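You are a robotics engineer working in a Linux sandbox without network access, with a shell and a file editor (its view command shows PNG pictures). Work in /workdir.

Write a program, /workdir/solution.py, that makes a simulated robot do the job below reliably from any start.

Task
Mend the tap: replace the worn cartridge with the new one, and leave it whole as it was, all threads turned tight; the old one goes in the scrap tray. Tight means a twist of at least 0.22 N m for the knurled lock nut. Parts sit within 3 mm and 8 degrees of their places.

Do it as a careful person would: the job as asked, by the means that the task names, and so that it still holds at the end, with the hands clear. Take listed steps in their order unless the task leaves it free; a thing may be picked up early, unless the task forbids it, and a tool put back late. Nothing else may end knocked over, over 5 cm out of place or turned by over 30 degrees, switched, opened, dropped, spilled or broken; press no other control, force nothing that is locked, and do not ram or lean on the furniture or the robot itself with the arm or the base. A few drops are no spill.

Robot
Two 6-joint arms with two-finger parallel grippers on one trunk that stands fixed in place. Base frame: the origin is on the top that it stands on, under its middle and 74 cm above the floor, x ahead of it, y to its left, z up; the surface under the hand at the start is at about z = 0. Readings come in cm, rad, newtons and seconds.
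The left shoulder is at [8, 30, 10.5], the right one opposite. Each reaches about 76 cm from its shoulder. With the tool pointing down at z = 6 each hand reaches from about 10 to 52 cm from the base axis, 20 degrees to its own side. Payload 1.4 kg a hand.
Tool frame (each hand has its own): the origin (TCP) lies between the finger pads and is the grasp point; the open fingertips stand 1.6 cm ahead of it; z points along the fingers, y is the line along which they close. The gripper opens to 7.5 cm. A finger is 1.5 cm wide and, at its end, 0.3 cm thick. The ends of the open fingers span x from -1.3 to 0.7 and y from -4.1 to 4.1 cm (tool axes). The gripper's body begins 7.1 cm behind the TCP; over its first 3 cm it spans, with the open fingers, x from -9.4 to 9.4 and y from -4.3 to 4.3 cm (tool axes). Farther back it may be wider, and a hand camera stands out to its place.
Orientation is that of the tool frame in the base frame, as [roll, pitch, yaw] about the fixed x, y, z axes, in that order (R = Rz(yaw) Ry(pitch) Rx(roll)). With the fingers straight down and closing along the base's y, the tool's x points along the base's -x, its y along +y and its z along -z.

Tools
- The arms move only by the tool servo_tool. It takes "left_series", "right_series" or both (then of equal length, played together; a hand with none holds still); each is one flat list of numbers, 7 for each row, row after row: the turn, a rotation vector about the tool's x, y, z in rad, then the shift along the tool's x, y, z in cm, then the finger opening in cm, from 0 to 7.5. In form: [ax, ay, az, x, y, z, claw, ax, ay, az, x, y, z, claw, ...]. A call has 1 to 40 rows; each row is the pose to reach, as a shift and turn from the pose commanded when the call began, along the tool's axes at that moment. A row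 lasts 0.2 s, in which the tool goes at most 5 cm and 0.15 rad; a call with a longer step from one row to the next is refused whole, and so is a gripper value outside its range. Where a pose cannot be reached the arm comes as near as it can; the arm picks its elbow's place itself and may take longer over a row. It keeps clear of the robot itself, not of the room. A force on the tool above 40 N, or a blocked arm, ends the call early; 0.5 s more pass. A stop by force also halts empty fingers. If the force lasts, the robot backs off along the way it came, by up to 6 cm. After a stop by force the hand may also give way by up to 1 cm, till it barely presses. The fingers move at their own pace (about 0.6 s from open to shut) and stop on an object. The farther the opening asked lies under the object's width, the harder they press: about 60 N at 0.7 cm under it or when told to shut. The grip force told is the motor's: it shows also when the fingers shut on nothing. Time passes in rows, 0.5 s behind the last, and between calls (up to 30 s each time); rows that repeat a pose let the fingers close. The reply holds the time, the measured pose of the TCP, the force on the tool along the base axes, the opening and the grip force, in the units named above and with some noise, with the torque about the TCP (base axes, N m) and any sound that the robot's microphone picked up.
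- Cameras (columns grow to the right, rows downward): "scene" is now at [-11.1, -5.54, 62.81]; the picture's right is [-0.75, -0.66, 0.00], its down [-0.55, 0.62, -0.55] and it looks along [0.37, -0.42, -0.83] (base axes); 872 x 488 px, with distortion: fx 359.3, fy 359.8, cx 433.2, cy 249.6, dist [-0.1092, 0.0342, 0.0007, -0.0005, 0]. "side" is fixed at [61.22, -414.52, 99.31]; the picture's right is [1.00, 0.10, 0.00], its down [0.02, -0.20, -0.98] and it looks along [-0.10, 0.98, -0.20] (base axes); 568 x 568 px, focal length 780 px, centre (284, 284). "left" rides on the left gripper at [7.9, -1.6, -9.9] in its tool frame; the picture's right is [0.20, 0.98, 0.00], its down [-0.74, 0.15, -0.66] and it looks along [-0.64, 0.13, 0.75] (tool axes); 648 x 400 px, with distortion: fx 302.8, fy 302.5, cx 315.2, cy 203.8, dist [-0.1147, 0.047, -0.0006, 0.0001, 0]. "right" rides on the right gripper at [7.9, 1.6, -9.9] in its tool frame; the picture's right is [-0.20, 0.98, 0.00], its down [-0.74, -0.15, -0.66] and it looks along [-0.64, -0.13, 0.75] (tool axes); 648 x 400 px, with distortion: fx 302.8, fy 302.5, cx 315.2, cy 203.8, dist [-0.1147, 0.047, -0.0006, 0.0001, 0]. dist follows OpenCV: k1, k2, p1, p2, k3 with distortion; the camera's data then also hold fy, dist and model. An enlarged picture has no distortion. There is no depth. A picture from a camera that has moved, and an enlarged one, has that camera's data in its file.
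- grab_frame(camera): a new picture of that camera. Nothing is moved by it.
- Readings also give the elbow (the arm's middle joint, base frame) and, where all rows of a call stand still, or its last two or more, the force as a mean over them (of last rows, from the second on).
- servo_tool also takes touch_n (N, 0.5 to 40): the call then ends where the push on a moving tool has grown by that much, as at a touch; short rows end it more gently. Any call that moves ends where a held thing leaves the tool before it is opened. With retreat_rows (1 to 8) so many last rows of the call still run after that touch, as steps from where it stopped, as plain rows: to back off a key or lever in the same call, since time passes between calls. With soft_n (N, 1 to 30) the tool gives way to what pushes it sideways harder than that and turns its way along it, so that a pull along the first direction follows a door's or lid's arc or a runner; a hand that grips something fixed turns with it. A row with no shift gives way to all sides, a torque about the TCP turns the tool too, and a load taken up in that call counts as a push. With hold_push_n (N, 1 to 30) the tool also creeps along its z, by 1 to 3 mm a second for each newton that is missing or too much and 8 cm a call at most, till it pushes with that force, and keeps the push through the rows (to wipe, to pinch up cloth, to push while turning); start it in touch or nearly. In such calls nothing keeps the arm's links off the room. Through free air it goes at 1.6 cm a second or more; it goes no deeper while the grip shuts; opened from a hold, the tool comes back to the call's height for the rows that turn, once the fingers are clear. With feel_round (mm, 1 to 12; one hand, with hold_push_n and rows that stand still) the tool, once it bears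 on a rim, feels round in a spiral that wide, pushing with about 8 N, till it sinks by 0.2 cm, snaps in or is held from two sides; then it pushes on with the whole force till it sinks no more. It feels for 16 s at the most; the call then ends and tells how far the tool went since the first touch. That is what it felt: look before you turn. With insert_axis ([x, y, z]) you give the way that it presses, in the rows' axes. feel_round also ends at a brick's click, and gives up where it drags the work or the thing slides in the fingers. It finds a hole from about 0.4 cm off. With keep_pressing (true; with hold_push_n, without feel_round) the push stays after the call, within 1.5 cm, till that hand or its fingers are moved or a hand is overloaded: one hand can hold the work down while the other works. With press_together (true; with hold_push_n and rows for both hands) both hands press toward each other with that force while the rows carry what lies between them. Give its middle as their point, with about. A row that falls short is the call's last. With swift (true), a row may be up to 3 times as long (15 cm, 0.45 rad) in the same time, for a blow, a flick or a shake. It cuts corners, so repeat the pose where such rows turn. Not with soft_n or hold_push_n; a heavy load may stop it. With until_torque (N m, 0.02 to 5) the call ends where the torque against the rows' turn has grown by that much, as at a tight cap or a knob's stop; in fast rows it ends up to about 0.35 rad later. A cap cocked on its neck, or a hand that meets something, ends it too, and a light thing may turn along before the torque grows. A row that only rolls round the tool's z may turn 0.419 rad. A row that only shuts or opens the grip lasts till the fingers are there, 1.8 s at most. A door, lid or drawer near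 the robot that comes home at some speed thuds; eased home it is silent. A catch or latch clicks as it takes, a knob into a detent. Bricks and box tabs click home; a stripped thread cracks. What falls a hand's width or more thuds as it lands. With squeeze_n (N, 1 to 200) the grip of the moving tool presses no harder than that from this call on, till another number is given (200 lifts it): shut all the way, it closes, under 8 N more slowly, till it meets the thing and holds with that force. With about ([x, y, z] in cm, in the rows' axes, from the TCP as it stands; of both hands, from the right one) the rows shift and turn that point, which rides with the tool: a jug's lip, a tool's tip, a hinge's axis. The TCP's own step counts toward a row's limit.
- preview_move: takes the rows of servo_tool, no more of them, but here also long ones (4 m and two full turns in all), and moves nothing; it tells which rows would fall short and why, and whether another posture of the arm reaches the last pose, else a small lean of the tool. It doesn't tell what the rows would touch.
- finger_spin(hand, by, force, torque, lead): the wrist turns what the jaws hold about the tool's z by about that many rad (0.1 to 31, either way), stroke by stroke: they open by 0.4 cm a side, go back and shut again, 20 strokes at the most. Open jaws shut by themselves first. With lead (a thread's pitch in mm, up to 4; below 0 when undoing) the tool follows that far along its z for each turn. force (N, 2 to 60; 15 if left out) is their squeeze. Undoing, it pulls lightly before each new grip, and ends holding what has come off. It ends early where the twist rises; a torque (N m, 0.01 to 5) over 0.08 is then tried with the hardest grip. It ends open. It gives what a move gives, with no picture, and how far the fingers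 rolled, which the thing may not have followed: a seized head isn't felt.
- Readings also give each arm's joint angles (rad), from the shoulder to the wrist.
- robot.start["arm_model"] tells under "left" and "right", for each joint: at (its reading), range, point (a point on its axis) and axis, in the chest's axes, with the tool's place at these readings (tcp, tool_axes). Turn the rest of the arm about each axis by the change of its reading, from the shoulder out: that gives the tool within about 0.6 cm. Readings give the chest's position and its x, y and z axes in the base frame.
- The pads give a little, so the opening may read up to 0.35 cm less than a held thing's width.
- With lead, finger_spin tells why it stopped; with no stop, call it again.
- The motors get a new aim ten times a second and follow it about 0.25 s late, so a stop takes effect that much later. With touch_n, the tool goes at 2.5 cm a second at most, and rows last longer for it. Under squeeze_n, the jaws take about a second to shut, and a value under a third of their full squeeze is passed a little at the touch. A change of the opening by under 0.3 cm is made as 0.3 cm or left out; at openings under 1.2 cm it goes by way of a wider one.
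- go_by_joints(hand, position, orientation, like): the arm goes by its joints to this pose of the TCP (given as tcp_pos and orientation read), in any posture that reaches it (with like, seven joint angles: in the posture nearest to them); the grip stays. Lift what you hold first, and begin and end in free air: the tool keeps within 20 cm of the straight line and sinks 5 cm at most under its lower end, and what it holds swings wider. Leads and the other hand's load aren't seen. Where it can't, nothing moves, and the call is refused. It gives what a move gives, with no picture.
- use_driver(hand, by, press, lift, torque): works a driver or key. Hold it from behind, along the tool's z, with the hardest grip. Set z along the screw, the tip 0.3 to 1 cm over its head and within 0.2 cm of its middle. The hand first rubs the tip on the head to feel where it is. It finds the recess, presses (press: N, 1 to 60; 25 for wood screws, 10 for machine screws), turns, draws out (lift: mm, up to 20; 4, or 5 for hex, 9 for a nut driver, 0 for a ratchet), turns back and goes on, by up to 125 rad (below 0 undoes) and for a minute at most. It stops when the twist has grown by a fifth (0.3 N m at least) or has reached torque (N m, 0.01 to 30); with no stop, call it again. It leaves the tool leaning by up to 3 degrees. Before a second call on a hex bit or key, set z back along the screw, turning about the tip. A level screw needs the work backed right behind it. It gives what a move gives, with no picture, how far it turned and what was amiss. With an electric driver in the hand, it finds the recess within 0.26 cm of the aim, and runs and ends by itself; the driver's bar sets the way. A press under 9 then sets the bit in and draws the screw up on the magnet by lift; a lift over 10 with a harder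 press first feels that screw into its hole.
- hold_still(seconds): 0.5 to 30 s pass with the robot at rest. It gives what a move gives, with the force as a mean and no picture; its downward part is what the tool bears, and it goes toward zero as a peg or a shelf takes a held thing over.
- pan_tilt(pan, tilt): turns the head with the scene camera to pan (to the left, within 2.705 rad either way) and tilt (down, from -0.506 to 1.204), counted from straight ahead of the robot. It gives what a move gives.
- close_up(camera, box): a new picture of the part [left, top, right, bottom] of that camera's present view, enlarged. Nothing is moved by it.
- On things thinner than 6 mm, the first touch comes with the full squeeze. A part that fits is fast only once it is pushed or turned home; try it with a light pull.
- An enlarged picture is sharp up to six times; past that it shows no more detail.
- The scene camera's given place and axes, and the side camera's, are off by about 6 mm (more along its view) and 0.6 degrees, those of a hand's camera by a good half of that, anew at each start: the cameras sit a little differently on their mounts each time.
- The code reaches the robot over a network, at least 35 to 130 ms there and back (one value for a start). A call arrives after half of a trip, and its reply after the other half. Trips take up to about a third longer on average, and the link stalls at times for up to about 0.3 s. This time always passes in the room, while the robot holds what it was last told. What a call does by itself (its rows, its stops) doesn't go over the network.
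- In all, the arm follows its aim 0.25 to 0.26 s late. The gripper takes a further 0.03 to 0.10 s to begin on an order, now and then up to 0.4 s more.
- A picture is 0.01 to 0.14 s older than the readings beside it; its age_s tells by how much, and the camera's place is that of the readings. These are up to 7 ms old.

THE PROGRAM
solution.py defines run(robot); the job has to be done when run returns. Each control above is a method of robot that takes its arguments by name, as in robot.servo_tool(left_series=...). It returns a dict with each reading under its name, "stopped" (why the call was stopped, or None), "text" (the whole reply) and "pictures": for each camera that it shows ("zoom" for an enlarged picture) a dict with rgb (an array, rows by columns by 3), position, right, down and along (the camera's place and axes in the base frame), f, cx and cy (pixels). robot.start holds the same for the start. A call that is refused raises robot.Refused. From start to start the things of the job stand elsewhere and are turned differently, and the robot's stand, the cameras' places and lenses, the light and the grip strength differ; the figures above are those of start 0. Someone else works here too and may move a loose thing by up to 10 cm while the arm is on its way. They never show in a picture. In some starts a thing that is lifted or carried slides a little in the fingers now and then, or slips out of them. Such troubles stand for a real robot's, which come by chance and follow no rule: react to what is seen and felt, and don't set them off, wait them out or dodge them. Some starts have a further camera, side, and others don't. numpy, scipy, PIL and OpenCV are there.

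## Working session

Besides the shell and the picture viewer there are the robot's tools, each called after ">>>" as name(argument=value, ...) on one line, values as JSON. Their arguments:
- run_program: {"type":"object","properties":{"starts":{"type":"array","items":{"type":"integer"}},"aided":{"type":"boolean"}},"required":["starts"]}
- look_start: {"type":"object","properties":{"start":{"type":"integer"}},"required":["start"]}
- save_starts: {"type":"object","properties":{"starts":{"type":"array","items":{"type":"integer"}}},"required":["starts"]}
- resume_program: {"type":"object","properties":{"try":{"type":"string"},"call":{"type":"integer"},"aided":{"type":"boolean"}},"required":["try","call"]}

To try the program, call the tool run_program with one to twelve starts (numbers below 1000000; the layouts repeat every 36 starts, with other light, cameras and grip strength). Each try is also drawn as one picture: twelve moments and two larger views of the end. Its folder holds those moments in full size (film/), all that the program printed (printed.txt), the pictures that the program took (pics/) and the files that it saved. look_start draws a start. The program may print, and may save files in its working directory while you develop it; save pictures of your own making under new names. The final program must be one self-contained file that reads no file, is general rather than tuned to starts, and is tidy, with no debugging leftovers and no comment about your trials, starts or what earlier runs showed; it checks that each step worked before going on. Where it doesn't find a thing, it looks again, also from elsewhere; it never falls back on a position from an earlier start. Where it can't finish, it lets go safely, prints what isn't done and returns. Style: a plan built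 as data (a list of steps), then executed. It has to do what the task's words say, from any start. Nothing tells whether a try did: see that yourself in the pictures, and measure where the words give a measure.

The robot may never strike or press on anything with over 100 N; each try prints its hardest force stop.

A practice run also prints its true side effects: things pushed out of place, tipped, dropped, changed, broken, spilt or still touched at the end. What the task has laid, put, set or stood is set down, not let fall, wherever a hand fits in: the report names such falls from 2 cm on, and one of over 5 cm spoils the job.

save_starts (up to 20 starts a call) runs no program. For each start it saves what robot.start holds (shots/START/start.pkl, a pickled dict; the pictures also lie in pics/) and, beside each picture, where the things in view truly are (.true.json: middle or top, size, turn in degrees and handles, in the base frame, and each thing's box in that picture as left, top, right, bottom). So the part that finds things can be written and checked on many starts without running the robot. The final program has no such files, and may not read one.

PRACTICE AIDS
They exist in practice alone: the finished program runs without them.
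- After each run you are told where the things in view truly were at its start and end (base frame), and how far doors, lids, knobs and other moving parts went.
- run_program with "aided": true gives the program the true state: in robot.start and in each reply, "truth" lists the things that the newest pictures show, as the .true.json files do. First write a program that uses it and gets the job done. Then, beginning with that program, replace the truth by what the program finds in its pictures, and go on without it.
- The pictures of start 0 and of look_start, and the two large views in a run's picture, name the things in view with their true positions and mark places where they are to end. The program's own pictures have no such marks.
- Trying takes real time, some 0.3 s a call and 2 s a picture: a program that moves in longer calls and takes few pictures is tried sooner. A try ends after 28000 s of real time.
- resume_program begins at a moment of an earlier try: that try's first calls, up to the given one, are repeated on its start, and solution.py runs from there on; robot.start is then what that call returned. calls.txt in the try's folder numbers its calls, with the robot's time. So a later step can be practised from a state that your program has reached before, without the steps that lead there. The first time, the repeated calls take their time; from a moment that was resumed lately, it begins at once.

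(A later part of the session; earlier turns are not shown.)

```bash
cd /workdir; ls; wc -l src/*.py src_v2/*.py; cat mk.sh; cat src/a_geom.py
```

```text
__pycache__
ba.py
d1.py
dev.py
deveye.py
devlib.py
devrun.py
exp.py
kin.py
last.sh
mk.sh
mont.py
off.py
off2.py
pba.py
pics
runs
s1.py
s2.py
shots
shots.py
solution.py
src
src_v1
src_v2
start0
summ.py
t1.py
t10.py
t11.py
t2.py
t3.py
t4.py
t5.py
t6.py
t7.py
t8.py
t9.py
view
   311 src/a_geom.py
   140 src/b_parts.py
   320 src/c_see.py
   196 src/d_scene.py
   212 src/e_hand.py
   647 src/f_job.py
   269 src_v2/a_geom.py
    87 src_v2/b_parts.py
   197 src_v2/c_see.py
   172 src_v2/d_scene.py
   198 src_v2/e_hand.py
   647 src_v2/f_job.py
  3396 total
# usage: sh mk.sh [final | exp [state file] | dev [last step [state file]]]
case "$1" in
 final) cat src/*.py > solution.py;;
 exp) cat src/*.py dev.py devrun.py exp.py > solution.py; echo "LAST = 99" >> solution.py
    if [ -n "$2" ]; then echo "RESUME = '$(base64 -w0 $2)'" >> solution.py; else echo "RESUME = None" >> solution.py; fi;;
 *) cat src/*.py dev.py devrun.py > solution.py; echo "LAST = ${2:-99}" >> solution.py
    if [ -n "$3" ]; then echo "RESUME = '$(base64 -w0 $3)'" >> solution.py; else echo "RESUME = None" >> solution.py; fi;;
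esac
python3 -m py_compile solution.py && wc -l solution.py
import collections
import copy
import dataclasses
import functools

import cv2
import numpy as np
from numpy.lib.stride_tricks import sliding_window_view
from scipy.ndimage import binary_closing, binary_opening, distance_transform_edt, maximum_filter1d
from scipy.optimize import least_squares
from scipy.spatial import ConvexHull
from scipy.spatial.transform import Rotation

UP = np.array([0.0, 0.0, 1.0])

Fit = collections.namedtuple("Fit", "pose information support")
Sighting = collections.namedtuple("Sighting", "shot screens fits")
Block = collections.namedtuple("Block", "place half rounding top")


# ---------------------------------------------------------------- poses

def rot(vector):
    return cv2.Rodrigues(np.asarray(vector, float))[0]


def rotvec(matrix):
    return Rotation.from_matrix(matrix).as_rotvec()


def unit(v):
    return v / np.maximum(np.linalg.norm(v, axis=-1, keepdims=True), 1e-12)


def wrap(angle, period=2 * np.pi):
    return (angle + period / 2) % period - period / 2


def turn_between(a, b):
    """The shortest rotation that takes direction a to direction b."""
    axis = np.cross(a, b) + [0, 1e-9, 0]
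    return rot(unit(axis) * np.arctan2(np.linalg.norm(axis), a @ b))


def circle(count, radius=1.0, z=0.0):
    angles = np.arange(count) * 2 * np.pi / count
    return np.c_[radius * np.cos(angles), radius * np.sin(angles), np.full(count, z)]


def sphere(count):
    """Directions that are spread evenly all round."""
    k = np.arange(count) + 0.5
    z, around = 1 - 2 * k / count, np.pi * (1 + 5 ** 0.5) * k
    return np.c_[np.sqrt(1 - z * z)[:, None] * np.c_[np.cos(around), np.sin(around)], z]


def corners_of(xs, ys, zs):
    return np.array([(x, y, z) for x in xs for y in ys for z in zs], float)


class Pose:
    """A rigid placement: rotation R and position p (cm)."""

    def __init__(self, R=None, p=(0, 0, 0)):
        self.R = np.eye(3) if R is None else np.array(R, float)
        self.p = np.array(p, float)

    def __matmul__(self, other):
        if isinstance(other, Pose):
            return Pose(self.R @ other.R, self.R @ other.p + self.p)
        return np.asarray(other, float) @ self.R.T + self.p

    def inv(self):
        return Pose(self.R.T, -self.R.T @ self.p)

    def shifted(self, by):
        return Pose(self.R, self.p + by)

    def nudged(self, twist):
        """Turned about its own origin by twist[:3] and shifted by twist[3:], in the outer axes."""
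        return Pose(rot(twist[:3]) @ self.R, self.p + twist[3:])

    def twist_to(self, other):
        return np.r_[rotvec(other.R @ self.R.T), other.p - self.p]

    @property
    def yaw(self):
        return np.arctan2(-self.R[0, 1], self.R[1, 1])

    @property
    def tilt(self):
        return np.arccos(np.clip(self.R[2, 2], -1, 1))


def upright(yaw, p=(0, 0, 0)):
    return Pose(rot(yaw * UP), p)


def pointing_down(yaw, p=(0, 0, 0)):
    return Pose(rot(yaw * UP) @ np.diag([-1.0, 1.0, -1.0]), p)


# ---------------------------------------------------------------- shapes

class Solid:
    """A shape as sampled edges, each with the normals of its two faces."""

    def __init__(self):
        self.edges = np.zeros((0, 13))
        self.tests = []
        self.pieces = []

    def _add(self, point, tangent, normal_a, normal_b, crease):
        columns = np.broadcast_arrays(point, tangent, normal_a, normal_b)
        rows = np.concatenate(columns, axis=-1).reshape(-1, 12)
        self.edges = np.vstack([self.edges, np.c_[rows, np.full(len(rows), crease)]])

    def lathe(self, profile, creases=()):
        """Adds a turned body; profile is its counter-clockwise outline as (radius, height)."""
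        profile = np.array(profile, float)
        step = np.roll(profile, -1, axis=0) - profile
        normals = unit(np.c_[step[:, 1], -step[:, 0]])
        angles = np.arange(72) * np.pi / 36

        def swept(rz, turn=0.0):
            a = angles + turn
            return np.c_[rz[0] * np.cos(a), rz[0] * np.sin(a), np.full(len(a), rz[1])]

        for i, corner in enumerate(profile):
            convex = step[i - 1, 0] * step[i, 1] - step[i - 1, 1] * step[i, 0] > 0
            if corner[0] > 0 and (convex or i in creases):
                self._add(swept(corner), swept((1, 0), np.pi / 2),
                          swept(normals[i - 1]), swept(normals[i]), i in creases)
            length = np.linalg.norm(step[i])
            if normals[i, 0] > 0.1 and length > 0.4:
                for t in np.linspace(0, 1, int(length / 0.15) + 2)[1:-1]:
                    self._add(swept(corner + t * step[i]), swept(step[i] / length),
                              swept(normals[i], -np.pi / 72), swept(normals[i], np.pi / 72), False)

        def inside(points):
            r, z = np.hypot(points[..., 0], points[..., 1]), points[..., 2]
            odd = np.zeros(r.shape, bool)
            for (r0, z0), (dr, dz) in zip(profile, step):
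                if dz:
                    t = (z - z0) / dz
                    odd ^= (t >= 0) & (t < 1) & (r < r0 + t * dr)
            return odd

        self.tests.append(inside)
        points = np.vstack([circle(16, r, z) for r, z in profile if r > 0])
        self.pieces.append(points[ConvexHull(points).vertices])
        return self

    def hull(self, corners, creases=False, spacing=0.12):
        """Adds the convex body that has these corners."""
        corners = np.array(corners, float)
        hull = ConvexHull(corners)
        planes = hull.equations
        for face, others in enumerate(hull.neighbors):
            for k, other in enumerate(others):
                if other > face and planes[face, :3] @ planes[other, :3] < 0.999:
                    a, b = corners[np.delete(hull.simplices[face], k)]
                    t = np.linspace(0, 1, int(np.linalg.norm(b - a) / spacing) + 3)[1:-1, None]
                    self._add(a + t * (b - a), unit(b - a), planes[face, :3], planes[other, :3], creases)
        planes = np.unique(planes.round(6), axis=0)
        self.tests.append(lambda points: np.all(points @ planes[:, :3].T + planes[:, 3] < 0, axis=-1))
        self.pieces.append(corners)
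        return self

    def box(self, xs, ys, zs, creases=False, spacing=0.12):
        return self.hull(corners_of(xs, ys, zs), creases, spacing)

    def inside(self, points):
        return np.any([test(points) for test in self.tests], axis=0)

    def hides(self, points, eye):
        """Which of the points the solid hides from the eye (both in its own frame)."""
        corners = np.vstack(self.pieces)
        low, high = corners.min(axis=0), corners.max(axis=0)
        reach = min(np.linalg.norm(np.maximum(high - points, points - low), axis=1).max(initial=0),
                    np.linalg.norm(eye - points, axis=1).max(initial=0))
        rays = points[:, None] + np.arange(0.08, reach, 0.12)[:, None] * unit(eye - points)[:, None]
        within = np.all((rays > low) & (rays < high), axis=-1)
        within[within] = self.inside(rays[within])
        return within.any(axis=1)

    def outline(self, eye):
        """Points and tangents of the edges that show from the eye."""
        point, tangent, normal_a, normal_b = np.split(self.edges[:, :12], 4, axis=1)
        front_a, front_b = (np.sum(n * (eye - point), axis=1) > 0 for n in (normal_a, normal_b))
        shown = np.flatnonzero((front_a != front_b) | (front_a & front_b & (self.edges[:, 12] > 0)))
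        lifted = point[shown] + 0.02 * unit(normal_a[shown] + normal_b[shown])
        shown = shown[~self.hides(lifted, eye)]
        return point[shown], tangent[shown]


# ---------------------------------------------------------------- pictures

class Shot:
    """A picture with its camera model; pose places the camera (x right, y down, z along)."""

    def __init__(self, picture, gain=1.0):
        self.gain = np.float32(gain)
        self.image = picture["rgb"].astype(np.float32) * self.gain
        self.size = np.array(self.image.shape[1::-1])
        self.focal = np.array([picture["f"], picture.get("fy", picture["f"])])
        self.centre = np.array([picture["cx"], picture["cy"]]) - 0.5
        self.dist = np.array(picture.get("dist", np.zeros(5)), float)
        axes = np.column_stack([picture[k] for k in ("right", "down", "along")])
        self.pose = Pose(Rotation.from_matrix(axes).as_matrix(), picture["position"])

    def placed(self, pose):
        moved = copy.copy(self)
        moved.pose = pose
        return moved

    def project(self, points):
        local = (np.asarray(points, float) - self.pose.p) @ self.pose.R
        depth = np.maximum(local[..., 2], 1e-3)
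        x, y = np.clip(local[..., 0] / depth, -9, 9), np.clip(local[..., 1] / depth, -9, 9)
        k1, k2, p1, p2, k3 = self.dist
        r2 = x * x + y * y
        radial = 1 + r2 * (k1 + r2 * (k2 + r2 * k3))
        return np.stack([x * radial + 2 * p1 * x * y + p2 * (r2 + 2 * x * x),
                         y * radial + p1 * (r2 + 2 * y * y) + 2 * p2 * x * y], -1) * self.focal + self.centre

    def rays(self, pixels):
        flat = (np.asarray(pixels, float).reshape(-1, 1, 2) - self.centre) / self.focal
        flat = cv2.undistortPointsIter(flat, np.eye(3), self.dist, None, None, (3, 30, 1e-9)).reshape(-1, 2)
        return unit(np.c_[flat, np.ones(len(flat))] @ self.pose.R.T)

    def at_height(self, pixels, z):
        rays = self.rays(pixels)
        return self.pose.p + rays * ((z - self.pose.p[2]) / rays[:, 2])[:, None]

    def within(self, pixels, margin=0):
        return np.all((pixels >= margin) & (pixels <= self.size - 1 - margin), axis=-1)

    def scale_at(self, point):
        """Pixels per cm at a point."""
        return self.focal[0] / max((point - self.pose.p) @ self.pose.R[:, 2], 1.0)

    def normals(self, points, tangents):
        pixels = self.project(points)
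        along = unit(self.project(points + 0.01 * tangents) - pixels)
        return pixels, np.stack([along[..., 1], -along[..., 0]], -1)

    def covered(self, pieces):
        """Which pixels show one of the convex pieces, each given by its corners."""
        mask = np.zeros(self.image.shape[:2], np.uint8)
        for piece in pieces:
            pixels = np.clip(self.project(np.vstack([piece, (piece + np.roll(piece, 1, 0)) / 2])), -9999, 9999)
            cv2.fillConvexPoly(mask, cv2.convexHull(pixels.round().astype(np.int32)), 1)
        return mask > 0


def sample(image, pixels):
    grid = pixels.reshape(len(pixels), -1, 2).astype(np.float32)
    values = cv2.remap(image, grid[..., 0], grid[..., 1], cv2.INTER_LINEAR, borderMode=cv2.BORDER_REPLICATE)
    return values.reshape(pixels.shape[:-1] + image.shape[2:])


def widened(mask, radius):
    disc = cv2.getStructuringElement(cv2.MORPH_ELLIPSE, (2 * radius + 1,) * 2)
    return cv2.dilate(mask.astype(np.float32), disc)


def profiles(image, pixels, normals, offsets):
    """The image along each normal, averaged over three neighbouring lines."""
    sideways = np.stack([-normals[:, 1], normals[:, 0]], -1)
    lines = pixels[:, None] + offsets[:, None] * normals[:, None]
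    return sum(sample(image, lines + k * sideways[:, None]) for k in (-1, 0, 1)) / 3


def nearest_edges(image, pixels, normals, width, levels=None):
    """Offset along each normal to the most likely edge, and how clear that edge is (0 to 1).

    With levels, only a fall from above the first to below the second counts."""
    reach = int(4 * width) + 8
    offsets = 0.5 * np.arange(-reach, reach + 1)
    values = profiles(image, pixels, normals, offsets).reshape(len(pixels), len(offsets), -1)
    slope = np.linalg.norm(values[:, 7:-3] - values[:, 3:-7], axis=2)
    left, mid, right = slope[:, :-2], slope[:, 1:-1], slope[:, 2:]
    offsets = offsets[6:-6]
    clear = np.where((mid >= left) & (mid > right), mid ** 2 / (mid ** 2 + 14.0 ** 2), 0)
    if levels:
        clear *= (values[:, :-12, 0] > levels[0]) & (values[:, 12:, 0] < levels[1])
    best = np.arange(len(pixels)), np.argmax(clear * np.exp(-0.5 * (offsets / width) ** 2), axis=1)
    bend = np.minimum(left[best] + right[best] - 2 * mid[best], -1e-6)
    return offsets[best[1]] + np.clip(0.25 * (left[best] - right[best]) / bend, -0.5, 0.5), clear[best]


def solve_pose(shot, pose, points, targets, normals, weights, prior, scale):
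    """Moves pose so that its points project onto the lines through targets (robustly).

    prior is (pose, axes, spreads): the spreads of turn and shift along those axes.
    Returns the pose, its information matrix and the misses in pixels."""
    anchor, axes, spreads = prior
    stiff = np.kron(np.eye(2), axes.T) / np.asarray(spreads, float)[:, None]
    for _ in range(5):
        world = pose @ points
        pixels = shot.project(world)
        miss = np.sum((targets - pixels) * normals, axis=1)
        slope = np.stack([np.sum((shot.project(world + 1e-3 * e) - pixels) * normals, axis=1)
                          for e in np.eye(3)], 1) * 1e3
        jacobian = np.c_[np.cross(world - pose.p, slope), slope]
        w = weights / (1 + (miss / scale) ** 2) / (3 * scale) ** 2
        information = jacobian.T @ (w[:, None] * jacobian) + stiff.T @ stiff
        pull = jacobian.T @ (w * miss) + stiff.T @ stiff @ pose.twist_to(anchor)
        pose = pose.nudged(np.linalg.solve(information, pull))
    return pose, information, miss
```

```bash
cd /workdir; cat src/b_parts.py
```

```text
# ---------------------------------------------------------------- what the things look like

BENCH_COLOUR = np.array([100, 128, 150], np.float32)
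BOARD = np.array([4.49, 9.99, 0.2, 0.67])
BODY_DOTS = np.array([(0, 7.505, 3.557), (0, -7.505, 3.557)])
BODY_TOP, STEM_TOP = 7.1, 11.2
THREAD_PITCH, THREAD_LENGTH = 0.15, 0.48
TRAY = np.array([6.5, 5.5, 2.8])
TRAY_FLOOR = 0.4
FINGER_OUTLINE = np.array([(0.63, 0.63, -0.5), (0.604, 0.278, 1.575), (0.604, 0, 1.575),
                           (-0.47, 0, 1.585), (-1.665, 0, 0.3), (-4.135, 0.16, -2.5)])


@functools.lru_cache(16)
def fingers_solid(opening):
    solid = Solid()
    waist = [(x, y, -0.7) for x in (0.65, -2.6) for y in (0, 0.7)]
    tip = [(x, y, 1.62) for x in (0.65, -0.5) for y in (0, 0.32)] + [(-1.7, 0, 0.3)]
    knee = [(x, y, -2.5) for x in (0.65, -4.2) for y in (0, 1.35)]
    root = [(x, y, z) for x in (0.65, -9.4) for y in (0, 2.4) for z in (-4.4, -6.2)]
    for side in (-1, 1):
        for corners in (tip + waist, waist + knee, knee + root):
            solid.hull((np.array(corners) + [0, opening / 2, 0]) * [1, side, 1], spacing=0.9)
    return solid.box((-9.4, 0.7), (-4.4, 4.4), (-8.5, -6.1), spacing=1.5)


def hand_points(opening):
    """Points on the gripper, its camera and the wrist, in the tool's frame; all but the tips with a margin."""
    finger = [(0.6, 0.3, 1.6), (-0.5, 0.3, 1.6), (-1.7, 0.5, 0.3), (0.6, 0.7, -0.7), (-2.9, 0.9, -1.0),
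              (-4.2, 1.4, -2.3), (0.7, 1.6, -3), (-6.7, 2, -3.6), (-9.8, 2.4, -3.9), (-9.8, 0, -3.9), (0.9, 2.5, -5.4)]
    fingers = [(x, side * (y + opening / 2), z) for x, y, z in finger for side in (-1, 1)]
    palm = corners_of((-9.6, -6, -2.5, 1), (-2.2, 0, 2.2), [-5.8])
    camera = np.vstack([corners_of([x], (-3.2, 0, 3.2), [z]) for x, z in ((5, -9), (9.4, -8.8), (10.8, -10.6))])
    wrist = np.vstack([circle(8, 5, -13), circle(12, 11, -15)[3:10]]) - [4.4, 0, 0]
    return np.vstack([fingers, palm, camera, wrist])


def cartridge_body():
    return Solid().lathe([(0, 0), (1.58, 0), (1.75, 0.17), (1.75, 3.4), (1.65, 3.5), (1.2, 3.5),
                          (1.2, 5.54), (1.09, 5.65), (0, 5.65)], creases=(5,))


def with_keys(solid):
    """Adds the cartridge's square stem and its two lugs."""
    solid.box((-0.445, 0.445), (-0.445, 0.445), (5.55, 7.6), spacing=0.07)
    for side in (-1, 1):
        solid.box((-0.235, 0.235), (1.6 * side, 2.045 * side), (2.66, 3.48), spacing=0.07)
    return solid


def lever_solid():
    hub = [(0.5, 0), (2.1, 0), (2.1, 2.56), (1.79, 2.86), (0, 2.86), (0, 1.9), (0.5, 1.9)]
    handle = [(x, side * y, z) for side in (-1, 1) for x, low, high in ((-1.2, 1.99, 2.66), (-9.14, 3.1, 3.81))
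              for y, z in ((0.79, low), (0.94, low + 0.15), (0.94, high - 0.15), (0.79, high))]
    return Solid().lathe(hub, creases=(0, 1)).hull(handle, spacing=0.2)


@dataclasses.dataclass(eq=False)
class Part:
    """A part of the tap; its frame has the origin under its axis and, when fitted, the tap's axes."""

    name: str
    solid: Solid
    colour: str
    width: float            # across the fingers
    waist: tuple            # the heights between which it has that width
    grip: float             # height of the TCP over its foot
    seat: float             # height of its foot when it is fitted
    entry: float            # height of its foot where the close fit begins
    keyed: bool = False
    dots: tuple = ()

    def __post_init__(self):
        self.corners = np.vstack(self.solid.pieces)
        low, high = self.corners.min(axis=0), self.corners.max(axis=0)
        self.radius, self.height, self.middle = high[1], high[2], (low + high) / 2
        points = np.random.default_rng(0).uniform(low, high, (1500, 3))
        self.filling = points[self.solid.inside(points)][:200]
        self.opening = min(self.width + 2.0, 7.5)
        self.clear = BODY_TOP if self.keyed else STEM_TOP       # height of its foot when just free of the tap
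        self.pinch = np.mean(self.waist) * UP


CARTRIDGE_BODY, CARTRIDGE_KEYS = cartridge_body(), with_keys(Solid())
TAP_BODY = (Solid().lathe([(0, 0), (2.8, 0), (2.8, 5.8), (2.1, 5.8), (2.1, 7.1), (1.7, 7.1), (1.7, 3.5), (0, 3.5)])
            .box((-1.6, 1.6), (-8.9, 8.9), (0.7, 3.4), spacing=2))
CARTRIDGE = dict(solid=with_keys(cartridge_body()), width=2.4, waist=(3.6, 5.5), grip=5.35, seat=3.6, entry=BODY_TOP,
                 keyed=True)
WORN = Part("worn cartridge", colour="tan", **CARTRIDGE)
NEW = Part("new cartridge", colour="blue", **CARTRIDGE)
NUT = Part("lock nut", Solid().lathe([(2.16, 0.08), (2.24, 0), (2.38, 0), (2.45, 0.08), (2.45, 1.45), (2.37, 1.53),
                                      (1.315, 1.53), (1.255, 1.47), (1.255, 1.22), (2.16, 1.22)], creases=(0, 2, 9)),
           "brass", width=4.9, waist=(0, 1.53), grip=1.85, seat=5.92, entry=8.05)
RING = Part("red ring", Solid().lathe([(1.34, 0), (1.62, 0), (1.7, 0.08), (1.7, 0.85), (1.62, 0.93), (1.34, 0.93),
                                       (1.26, 0.85), (1.26, 0.08)]),
            "red", width=3.4, waist=(0, 0.93), grip=1.75, seat=7.45, entry=9.25)
DOME = Part("dome", Solid().lathe([(2.52, 0), (2.8, 0), (2.8, 1.92), (1.595, 3.25), (1.275, 3.25), (1.26, 3.1),
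                                   (2.5, 1.8)], creases=(0, 1, 2, 3, 4, 6)),
            "chrome", width=5.6, waist=(0, 1.92), grip=1.95, seat=5.8, entry=7.45)
LEVER = Part("lever", lever_solid(), "chrome", width=4.2, waist=(0, 2.56), grip=2.2, seat=9.3, entry=STEM_TOP,
             dots=((0, 0.8, 2.864), (0, -0.8, 2.864)))


def side_rests(part):
    """Directions in the part's frame that point up when it lies on its side."""
    return unit(np.array([(-0.13, 1, 0), (-0.13, -1, 0)])) if part is LEVER else circle(60)


def head_rest(part):
    """The direction in the part's frame that points up when it lies upside down."""
    return unit(np.array([-0.09 * (part is LEVER), 0, -1]))


def white_balance(shot):
    """The channel gains that bring the bench top in front of the robot to BENCH_COLOUR."""
    pixels = shot.project([(x, y, 0) for x in range(4, 41) for y in range(-50, 51)])
    colours = sample(shot.image, pixels[shot.within(pixels)]) + 1
    bluish = (colours[:, 1] > 50) & (colours[:, 2] > 1.05 * colours[:, 0]) & (colours[:, 2] < 2.4 * colours[:, 0])
    return BENCH_COLOUR / np.median(colours[bluish], axis=0) if bluish.sum() > 30 else 1.0


def coloured(image, name):
    """Which pixels of a white-balanced image have the named colour."""
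    r, g, b = np.moveaxis(image + 1, -1, 0)
    if name == "bench":
        return (np.abs(np.log(b / r) - 0.42) < 0.2) & (np.abs(np.log(g / r) - 0.26) < 0.12) & (g > 42) & (g < 190)
    if name == "benchlike":
        return (np.abs(np.log(b / r) - 0.42) < 0.26) & (np.abs(np.log(g / r) - 0.26) < 0.16) & (g > 22)
    if name == "red":
        return (r - g) / (r + g + 30) > 0.33
    yellowness = (r - b) / (r + b + 30)
    if name == "blue":
        return (yellowness < -0.4) & (b > 1.4 * g)
    if name == "chrome":
        return (yellowness > -0.3) & (yellowness < 0.15) & ~coloured(image, "bench")
    if name == "tan":
        return (yellowness > 0.05) & (yellowness < 0.3) & (g > 0.78 * r)
    return (g > 0.55 * r) & (g < 0.95 * r) & (yellowness > (0.39 if name == "brass" else 0.15))
```

```bash
cd /workdir; cat src/c_see.py
```

```text
# ---------------------------------------------------------------- the tap's board

def board_outline(eye, spacing=0.3):
    """Points, tangents and outward directions along the board's silhouette, in the tap's frame."""
    a, b, low, high = BOARD
    corners = np.array([(a, b), (-a, b), (-a, -b), (a, -b), (a, b)])
    rows = []
    for p, q in zip(corners[:-1], corners[1:]):
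        along = unit(q - p)
        out = np.array([along[1], -along[0]])
        z = low if (eye[:2] - p) @ out > 0 else high
        rows += [np.r_[p + t * (q - p), z, along, 0, out, 0]
                 for t in np.linspace(0.04, 0.96, int(np.abs(q - p).round().max() / spacing))]
    return np.split(np.array(rows), 3, axis=1)


def find_dots(shot, point, colour):
    """Centres of the red (colour 0) or blue (colour 2) spots that are as large as a dot at point."""
    image = shot.image
    excess = image[..., colour] - image[..., 1 - colour // 2]
    strength = excess / (2 * image[..., colour] - excess + 30)
    count, labels, stats, _ = cv2.connectedComponentsWithStats((strength > 0.36).astype(np.uint8))
    area = shot.scale_at(point) ** 2
    centres = []
    for i in range(1, count):
        x, y, w, h, size = stats[i]
        corners = np.array([(x, y), (x + w, y + h)])
        if 0.1 * area < size < 1.3 * area and size > 0.5 * w * h and shot.within(corners, 3).all():
            box = np.s_[y - 2:y + h + 2, x - 2:x + w + 2]
            weight = np.clip(1.6 * excess[box] / np.median(excess[box][labels[box] == i]) - 0.4, 0, 1)
            moments = cv2.moments(weight.astype(np.float32))
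            centres.append((x - 2 + moments["m10"] / moments["m00"], y - 2 + moments["m01"] / moments["m00"]))
    return np.array(centres).reshape(-1, 2)


def with_dots(marks, shot, pose, points, dots, reach):
    """Adds to marks (points, targets, normals, weights) the dots that lie within reach pixels of their points."""
    for point, found in zip(points, dots):
        gaps = np.linalg.norm(found - shot.project(pose @ point), axis=1)
        if len(gaps) and gaps.min() < reach:
            extra = [point] * 2, [found[gaps.argmin()]] * 2, np.eye(2), [30.0] * 2
            marks = [np.concatenate(pair) for pair in zip(marks, extra)]
    return marks


def board_marks(shot, warmth, pose, width):
    """Pairs the board's outline with the edges between wood and bench."""
    points, tangents, _ = board_outline(pose.inv() @ shot.pose.p)
    pixels, normals = shot.normals(pose @ points, tangents @ pose.R.T)
    offsets, clear = nearest_edges(warmth, pixels, -normals, width, levels=(20, -6))
    return points, pixels - offsets[:, None] * normals, normals, clear * shot.within(pixels, 4)


def sight_board(shot, guess, spreads, reach):
    """Fits the tap's board and dots; guess may be reach cm off. Returns a Fit."""
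    warmth = shot.image[..., 0] - shot.image[..., 2]
    dots = [find_dots(shot, guess @ point, colour) for point, colour in zip(BODY_DOTS, (0, 2))]
    points, _, out = board_outline(guess.inv() @ shot.pose.p, 0.8)
    steps = np.arange(-reach, reach + 0.01, 0.25)
    shifts = np.array([(x, y, 0) for x in steps for y in steps])[:, None]
    sign = np.clip(warmth / 15, -1, 1)
    trials = []
    for yaw in np.arange(-2, 3) * 0.015 * reach:
        turned = guess.nudged(np.r_[yaw * UP, 0, 0, 0])
        inner, outer = (shot.project(turned @ (points + d * out) + shifts) for d in (-0.35, 0.35))
        scores = (np.minimum(sample(sign, inner), -sample(sign, outer)).clip(0) * shot.within(inner)).sum(1)
        trials.append((scores.max(), turned.shifted(shifts[scores.argmax(), 0])))
    pose = max(trials, key=lambda trial: trial[0])[1]
    for width in np.maximum(np.array([0.6, 0.3, 0.15, 0.1]) * shot.scale_at(pose.p), 1.2):
        marks = with_dots(board_marks(shot, warmth, pose, width), shot, pose, BODY_DOTS, dots, 3 * width)
        pose, information, miss = solve_pose(shot, pose, *marks, (guess, np.eye(3), spreads), width / 4)
    weights = marks[3] * (np.abs(miss) < 0.3 * width + 0.5)
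    return Fit(pose, information, weights.sum() / 300)


# ---------------------------------------------------------------- the fingers

def sight_fingers(shot, opening):
    """Where the tool's frame lies, from its fingers' outline; shot is placed in the supposed frame."""
    rows = []
    for side in (-1, 1):
        corners = (FINGER_OUTLINE + [0, opening / 2, 0]) * [1, side, 1]
        for a, b, count in zip(corners[:-1], corners[1:], (12, 3, 6, 6, 10)):
            rows += [np.r_[a + t * (b - a), -side * unit(b - a)] for t in np.linspace(0.2, 0.8, count)]
    points, tangents = np.split(np.array(rows), 2, axis=1)
    pixels, normals = shot.normals(points, tangents)
    scale = shot.scale_at(np.zeros(3))
    steps = np.arange(-0.9, 0.91, 0.04) * scale
    shifts = np.array([(x, y) for x in steps for y in steps])[:, None]
    light = np.minimum(shot.image.max(axis=2), 90)
    contrast = sample(light, pixels + shifts + 0.1 * scale * normals) - sample(light, pixels + shifts - 0.1 * scale * normals)
    pose = Pose(p=shot.pose.R[:, :2] @ shifts[contrast.sum(axis=1).argmax(), 0] / scale)
    for width in np.array([0.15, 0.08, 0.05]) * scale:
        pixels, normals = shot.normals(pose @ points, tangents @ pose.R.T)
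        offsets, clear = nearest_edges(shot.image, pixels, normals, width)
        prior = Pose(), np.eye(3), [0.003] * 3 + [0.3] * 3
        pose, information, miss = solve_pose(shot, pose, points, pixels + offsets[:, None] * normals, normals,
                                             clear, prior, width / 4)
    return Fit(pose, information, np.mean(clear * (np.abs(miss) < 0.03 * scale)))


# ---------------------------------------------------------------- parts

def edge_field(shot, blur):
    """Per pixel, how much an edge there runs along or across, as the cosine and sine of twice its angle."""
    smooth = cv2.GaussianBlur(shot.image, (0, 0), 0.8)
    gx, gy = (cv2.Sobel(smooth, cv2.CV_32F, k, 1 - k) / 8 for k in (1, 0))
    xx, yy, xy = (gx * gx).sum(axis=2), (gy * gy).sum(axis=2), (gx * gy).sum(axis=2)
    return cv2.GaussianBlur(np.dstack([xx - yy, 2 * xy]) / (xx + yy + 6.0 ** 2)[..., None], (0, 0), blur)


def in_view(shot, points, screens):
    """Which points lie in the picture and behind none of the screens (placed solids)."""
    shown = shot.within(shot.project(points), 3)
    for place, screen in screens:
        shown &= ~screen.hides(place.inv() @ points, place.inv() @ shot.pose.p)
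    return shown


def seen_outline(shot, solid, pose, screens):
    points, tangents = solid.outline(pose.inv() @ shot.pose.p)
    shown = in_view(shot, pose @ points, screens)
    return points[shown], tangents[shown]


def right_colour(shot, part, pose, screens):
    points = pose @ part.filling
    shown = in_view(shot, points, screens)
    return np.sum(coloured(sample(shot.image, shot.project(points)), part.colour) & shown) > 0.2 * shown.sum()


def edge_scores(shot, field, pose, outline, shifts):
    """How well the outline follows edges, for each shift of the pose."""
    points, tangents = pose @ outline[0], outline[1] @ pose.R.T
    if len(points) < 10:
        return np.zeros(len(shifts))
    normals = shot.normals(points, tangents)[1]
    doubled = np.c_[normals[:, 0] ** 2 - normals[:, 1] ** 2, 2 * normals[:, 0] * normals[:, 1]]
    return np.sum(sample(field, shot.project(points + shifts[:, None])) * doubled, axis=2).mean(axis=1)


def best_shift(shot, solid, pose, screens, axes, reach, depths):
    """The pose, shifted along two axes and in depth, at which the outline follows edges best."""
    steps = np.linspace(-reach, reach, 17)
    shifts = np.array([(a, b, depth) for a in steps for b in steps for depth in depths])
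    shifts = shifts @ np.vstack([axes, unit(pose.p - shot.pose.p)])
    field = edge_field(shot, max(0.075 * reach * shot.scale_at(pose.p), 0.6))
    outline = [rows[::2] for rows in seen_outline(shot, solid, pose, screens)]
    return pose.shifted(shifts[edge_scores(shot, field, pose, outline, shifts).argmax()])


def refine(shot, part, pose, prior, screens, widths, solid=None):
    """Draws the part's outline onto the nearest edges; widths (cm) say how far these may be."""
    dots = [find_dots(shot, pose @ point, colour) for point, colour in zip(part.dots, (0, 2))]
    for width in np.maximum(np.array(widths) * shot.scale_at(pose.p), 0.9):
        points, tangents = seen_outline(shot, solid or part.solid, pose, screens)
        if len(points) < 20:
            return Fit(pose, np.eye(6), 0.0)
        pixels, normals = shot.normals(pose @ points, tangents @ pose.R.T)
        offsets, clear = nearest_edges(shot.image, pixels, normals, width)
        marks = points, pixels + offsets[:, None] * normals, normals, clear
        marks = with_dots(marks, shot, pose, part.dots, dots, 5 * width)
        pose, information, miss = solve_pose(shot, pose, *marks, prior, width / 2)
    return Fit(pose, information, np.average(np.minimum(marks[3], 1) * (np.abs(miss) < width),
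                                             weights=np.maximum(marks[3] / 3, 1)))


def likely_turns(shot, pose, screens):
    """The cartridge's pose, turned about its axis to where the edges of lugs and stem show best."""
    field = edge_field(shot, max(0.025 * shot.scale_at(pose.p), 0.6))
    turned = [pose @ upright(yaw) for yaw in np.radians(np.arange(-90, 90, 3))]
    outlines = [seen_outline(shot, CARTRIDGE_KEYS, p, screens + [(pose, CARTRIDGE_BODY)]) for p in turned]
    scores = np.array([edge_scores(shot, field, p, outline, np.zeros((1, 3)))[0] * len(outline[0])
                       for p, outline in zip(turned, outlines)])
    peaks = np.flatnonzero((scores >= np.roll(scores, 1)) & (scores >= np.roll(scores, -1)))
    return [turned[i] for i in peaks[np.argsort(-scores[peaks])][:4]]


def fit_part(shot, part, guess, axes, spreads, screens, reach=0.6):
    """Fits a part near guess; spreads say how far it may turn about and shift along the axes."""
    solid = CARTRIDGE_BODY if part.keyed else part.solid
    loosest = axes.T[np.argsort(spreads[3:])[1:]]
    pose = best_shift(shot, solid, guess, screens, loosest, reach, np.arange(-3, 4) * 0.4 if min(spreads[3:]) > 0.5 else [0])
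    fit = refine(shot, part, pose, (guess, axes, spreads), screens, (0.2, 0.12, 0.07, 0.04, 0.03), solid)
    return fit_keys(shot, part, fit, axes, spreads, screens)


def fit_keys(shot, part, fit, axes, spreads, screens):
    """Completes the fit of a cartridge's body by its turn."""
    if not part.keyed or fit.support < 0.3:
        return fit
    fits = [refine(shot, part, pose, (pose, axes, spreads), screens, (0.05, 0.03, 0.025))
            for pose in likely_turns(shot, fit.pose, screens)]
    return max(fits, key=lambda fit: fit.support)


def surroundings(part, pose, margin):
    """The corners of the space that a close-up of the part should show."""
    corners = corners_of((-1, 1), (-1, 1), (0, 1)) * [part.radius + margin, part.radius + margin, part.height]
    return pose @ np.vstack([corners] + [(-5.5, 0, 3)] * (part is LEVER))


def close_up(robot, camera, shot, points):
    """An enlarged picture of the part of shot that shows these points."""
    pixels = shot.project(points)
    low, high = pixels.min(axis=0), pixels.max(axis=0)
    half = shot.size / 2 * np.clip(np.max((high - low) / shot.size), 0.17, 0.98)
    middle = np.clip((low + high) / 2, half + 1, shot.size - half - 1)
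    box = np.r_[middle - half, middle + half].round().tolist()
    return Shot(robot.close_up(camera=camera, box=box)["pictures"]["zoom"], shot.gain)


# ---------------------------------------------------------------- parts that lie any way up

EYES = sphere(200)


@functools.cache
def sketches(part):
    """For each of EYES, points (from the part's middle) and tangents spread along the outline seen from there."""
    rows = []
    for eye in EYES:
        points, tangents = part.solid.outline(part.middle + 20 * eye)
        apart = np.unique(np.round(points / 0.3), axis=0, return_index=True)[1]
        rows.append(np.c_[points - part.middle, tangents][np.resize(np.random.default_rng(0).permutation(apart), 56)])
    return np.array(rows)


@functools.cache
def attitudes(part):
    """Rotations in which the part may lie, and how likely each is."""
    ups = [(up, 1.0) for up in (UP, head_rest(part), *side_rests(part))]
    if part is LEVER:
        rows = [(rot(yaw * UP) @ turn_between(up, UP), weight) for up, weight in ups + [(up, 0.85) for up in sphere(50)]
                for yaw in np.radians(np.arange(0, 360, 7.5))]
    else:
        rows = [(turn_between(UP, axis), weight) for axis, weight in ups + [(axis, 0.85) for axis in sphere(350)]]
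    return [np.array(column) for column in zip(*rows)]


def edge_maps(shot, wanted):
    """For each of eight directions, how near a wanted pixel with an edge of that direction is."""
    field = edge_field(shot, 0.5) * wanted[..., None]
    maps = [np.maximum(field @ np.float32(way[:2]), 0) ** 2 for way in circle(8)]
    maps = np.array([cv2.GaussianBlur(widened(strength, 2), (0, 0), 1.2) for strength in maps])
    return maps - 0.6 * maps.mean(axis=0)


def match_sketches(shot, part, maps, place):
    """The poses of the part, lying on about this point, whose outlines follow the edges best; with their scores."""
    turns, weights = attitudes(part)
    centres = place - (turns[:, 2] @ (part.corners - part.middle).T).min(axis=1)[:, None] * UP
    eyes = np.einsum("oij,oi->oj", turns, unit(shot.pose.p - centres))
    rows, back = sketches(part)[np.argmax(eyes @ EYES.T, axis=1)], turns.transpose(0, 2, 1)
    pixels, normals = shot.normals(rows[..., :3] @ back + centres[:, None], rows[..., 3:] @ back)
    origin, pitch = shot.project(centres.mean(axis=0)), 0.22 * shot.scale_at(centres.mean(axis=0))
    half, slack = 40, 7
    steps = pitch * np.arange(-half - slack, half + slack + 1)
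    grid = origin + np.stack(np.meshgrid(steps, steps), -1)
    patches = np.array([sample(strength, grid) for strength in maps]) * shot.within(grid)
    windows = sliding_window_view(patches, (2 * slack + 1,) * 2, axis=(1, 2))
    ways = np.round(np.arctan2(normals[..., 1], normals[..., 0]) * 8 / np.pi).astype(int) % 8
    cells = np.clip(np.round((pixels - origin) / pitch).astype(int), -half, half) + half
    scores = sum(windows[way, row, column] for way, column, row in zip(ways.T, *cells.T))
    best = scores.max(axis=(1, 2)) * weights
    for i in np.argsort(-best)[:6]:
        shift = np.array(np.unravel_index(scores[i].argmax(), scores[i].shape))[::-1] - slack
        centre = shot.at_height(shot.project(centres[i]) + pitch * shift, centres[i, 2])[0]
        yield best[i], Pose(turns[i], centre - turns[i] @ part.middle)


def likely_poses(shot, part, places, screens):
    """Poses in which the part may lie on one of the places, in groups by where they show; the likeliest first."""
    place, fingers = screens[0]
    free = widened(shot.covered([place @ piece for piece in fingers.pieces]), 3) == 0
    colour = free & (coloured(shot.image, part.colour) | ((shot.image.min(axis=2) > 120) & (part is NEW)))
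    maps, off_colour = edge_maps(shot, widened(colour, 3) * free), np.float32(distance_transform_edt(~colour))
    pixels = shot.project(places + 1.5 * UP)
    near = shot.within(pixels) & (sample(off_colour, pixels) < [2 * shot.scale_at(place) for place in places])
    groups = []
    for _, pose in sorted((match for place in places[near] for match in match_sketches(shot, part, maps, place)),
                          key=lambda match: -match[0])[:300]:
        way = unit(pose @ part.middle - shot.pose.p)
        group = next((group for group in groups
                      if np.linalg.norm(np.cross(way, group[0] @ part.middle - shot.pose.p)) < 2.5), None)
        if group is None:
            if len(groups) < 5 and right_colour(shot, part, pose, screens):
                groups.append([pose])
        elif len(group) < 8 and not any(alike(part, pose, other) for other in group):
            group.append(pose)
    return groups


def alike(part, a, b):
    turned = np.linalg.norm((a.R - b.R)[:, 0 if part is LEVER else 2:])
    return turned < 0.45 and np.linalg.norm(a @ part.middle - b @ part.middle) < 1.0


def fit_lying(shot, zoom, part, guess, screens):
    """Fits the part from a rough guess in shot, then in its close-up; what is mostly hidden gets little support."""
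    spreads = [0.2] * 3 + [1] * 3
    pose = refine(shot, part, guess, (guess, np.eye(3), spreads), screens, (0.3, 0.18)).pose
    fit = refine(zoom, part, pose, (pose, np.eye(3), spreads), screens, (0.2, 0.12, 0.07, 0.04, 0.03))
    fit = fit_keys(zoom, part, fit, np.eye(3), spreads, screens)
    shown = in_view(zoom, fit.pose @ part.filling, screens).mean()
    return fit._replace(support=fit.support * min(0.3 + shown, 1) * right_colour(zoom, part, fit.pose, screens))


def agreed(part, first, second):
    """Of the fits in two sightings, the one that the other sighting bears out best."""
    fits = []
    for own, other in ((first, second), (second, first)):
        for fit in own.fits:
            prior = fit.pose, np.eye(3), [0.001] * 3 + [0.5] * 3
            check = refine(other.shot, part, fit.pose, prior, other.screens, (0.3, 0.15, 0.08, 0.05))
            if np.linalg.norm(check.pose.p - fit.pose.p) < 1.2:
                fits.append(fit._replace(support=(fit.support + check.support) / 2))
    return max(fits, key=lambda fit: fit.support, default=Fit(None, None, 0.0))
```

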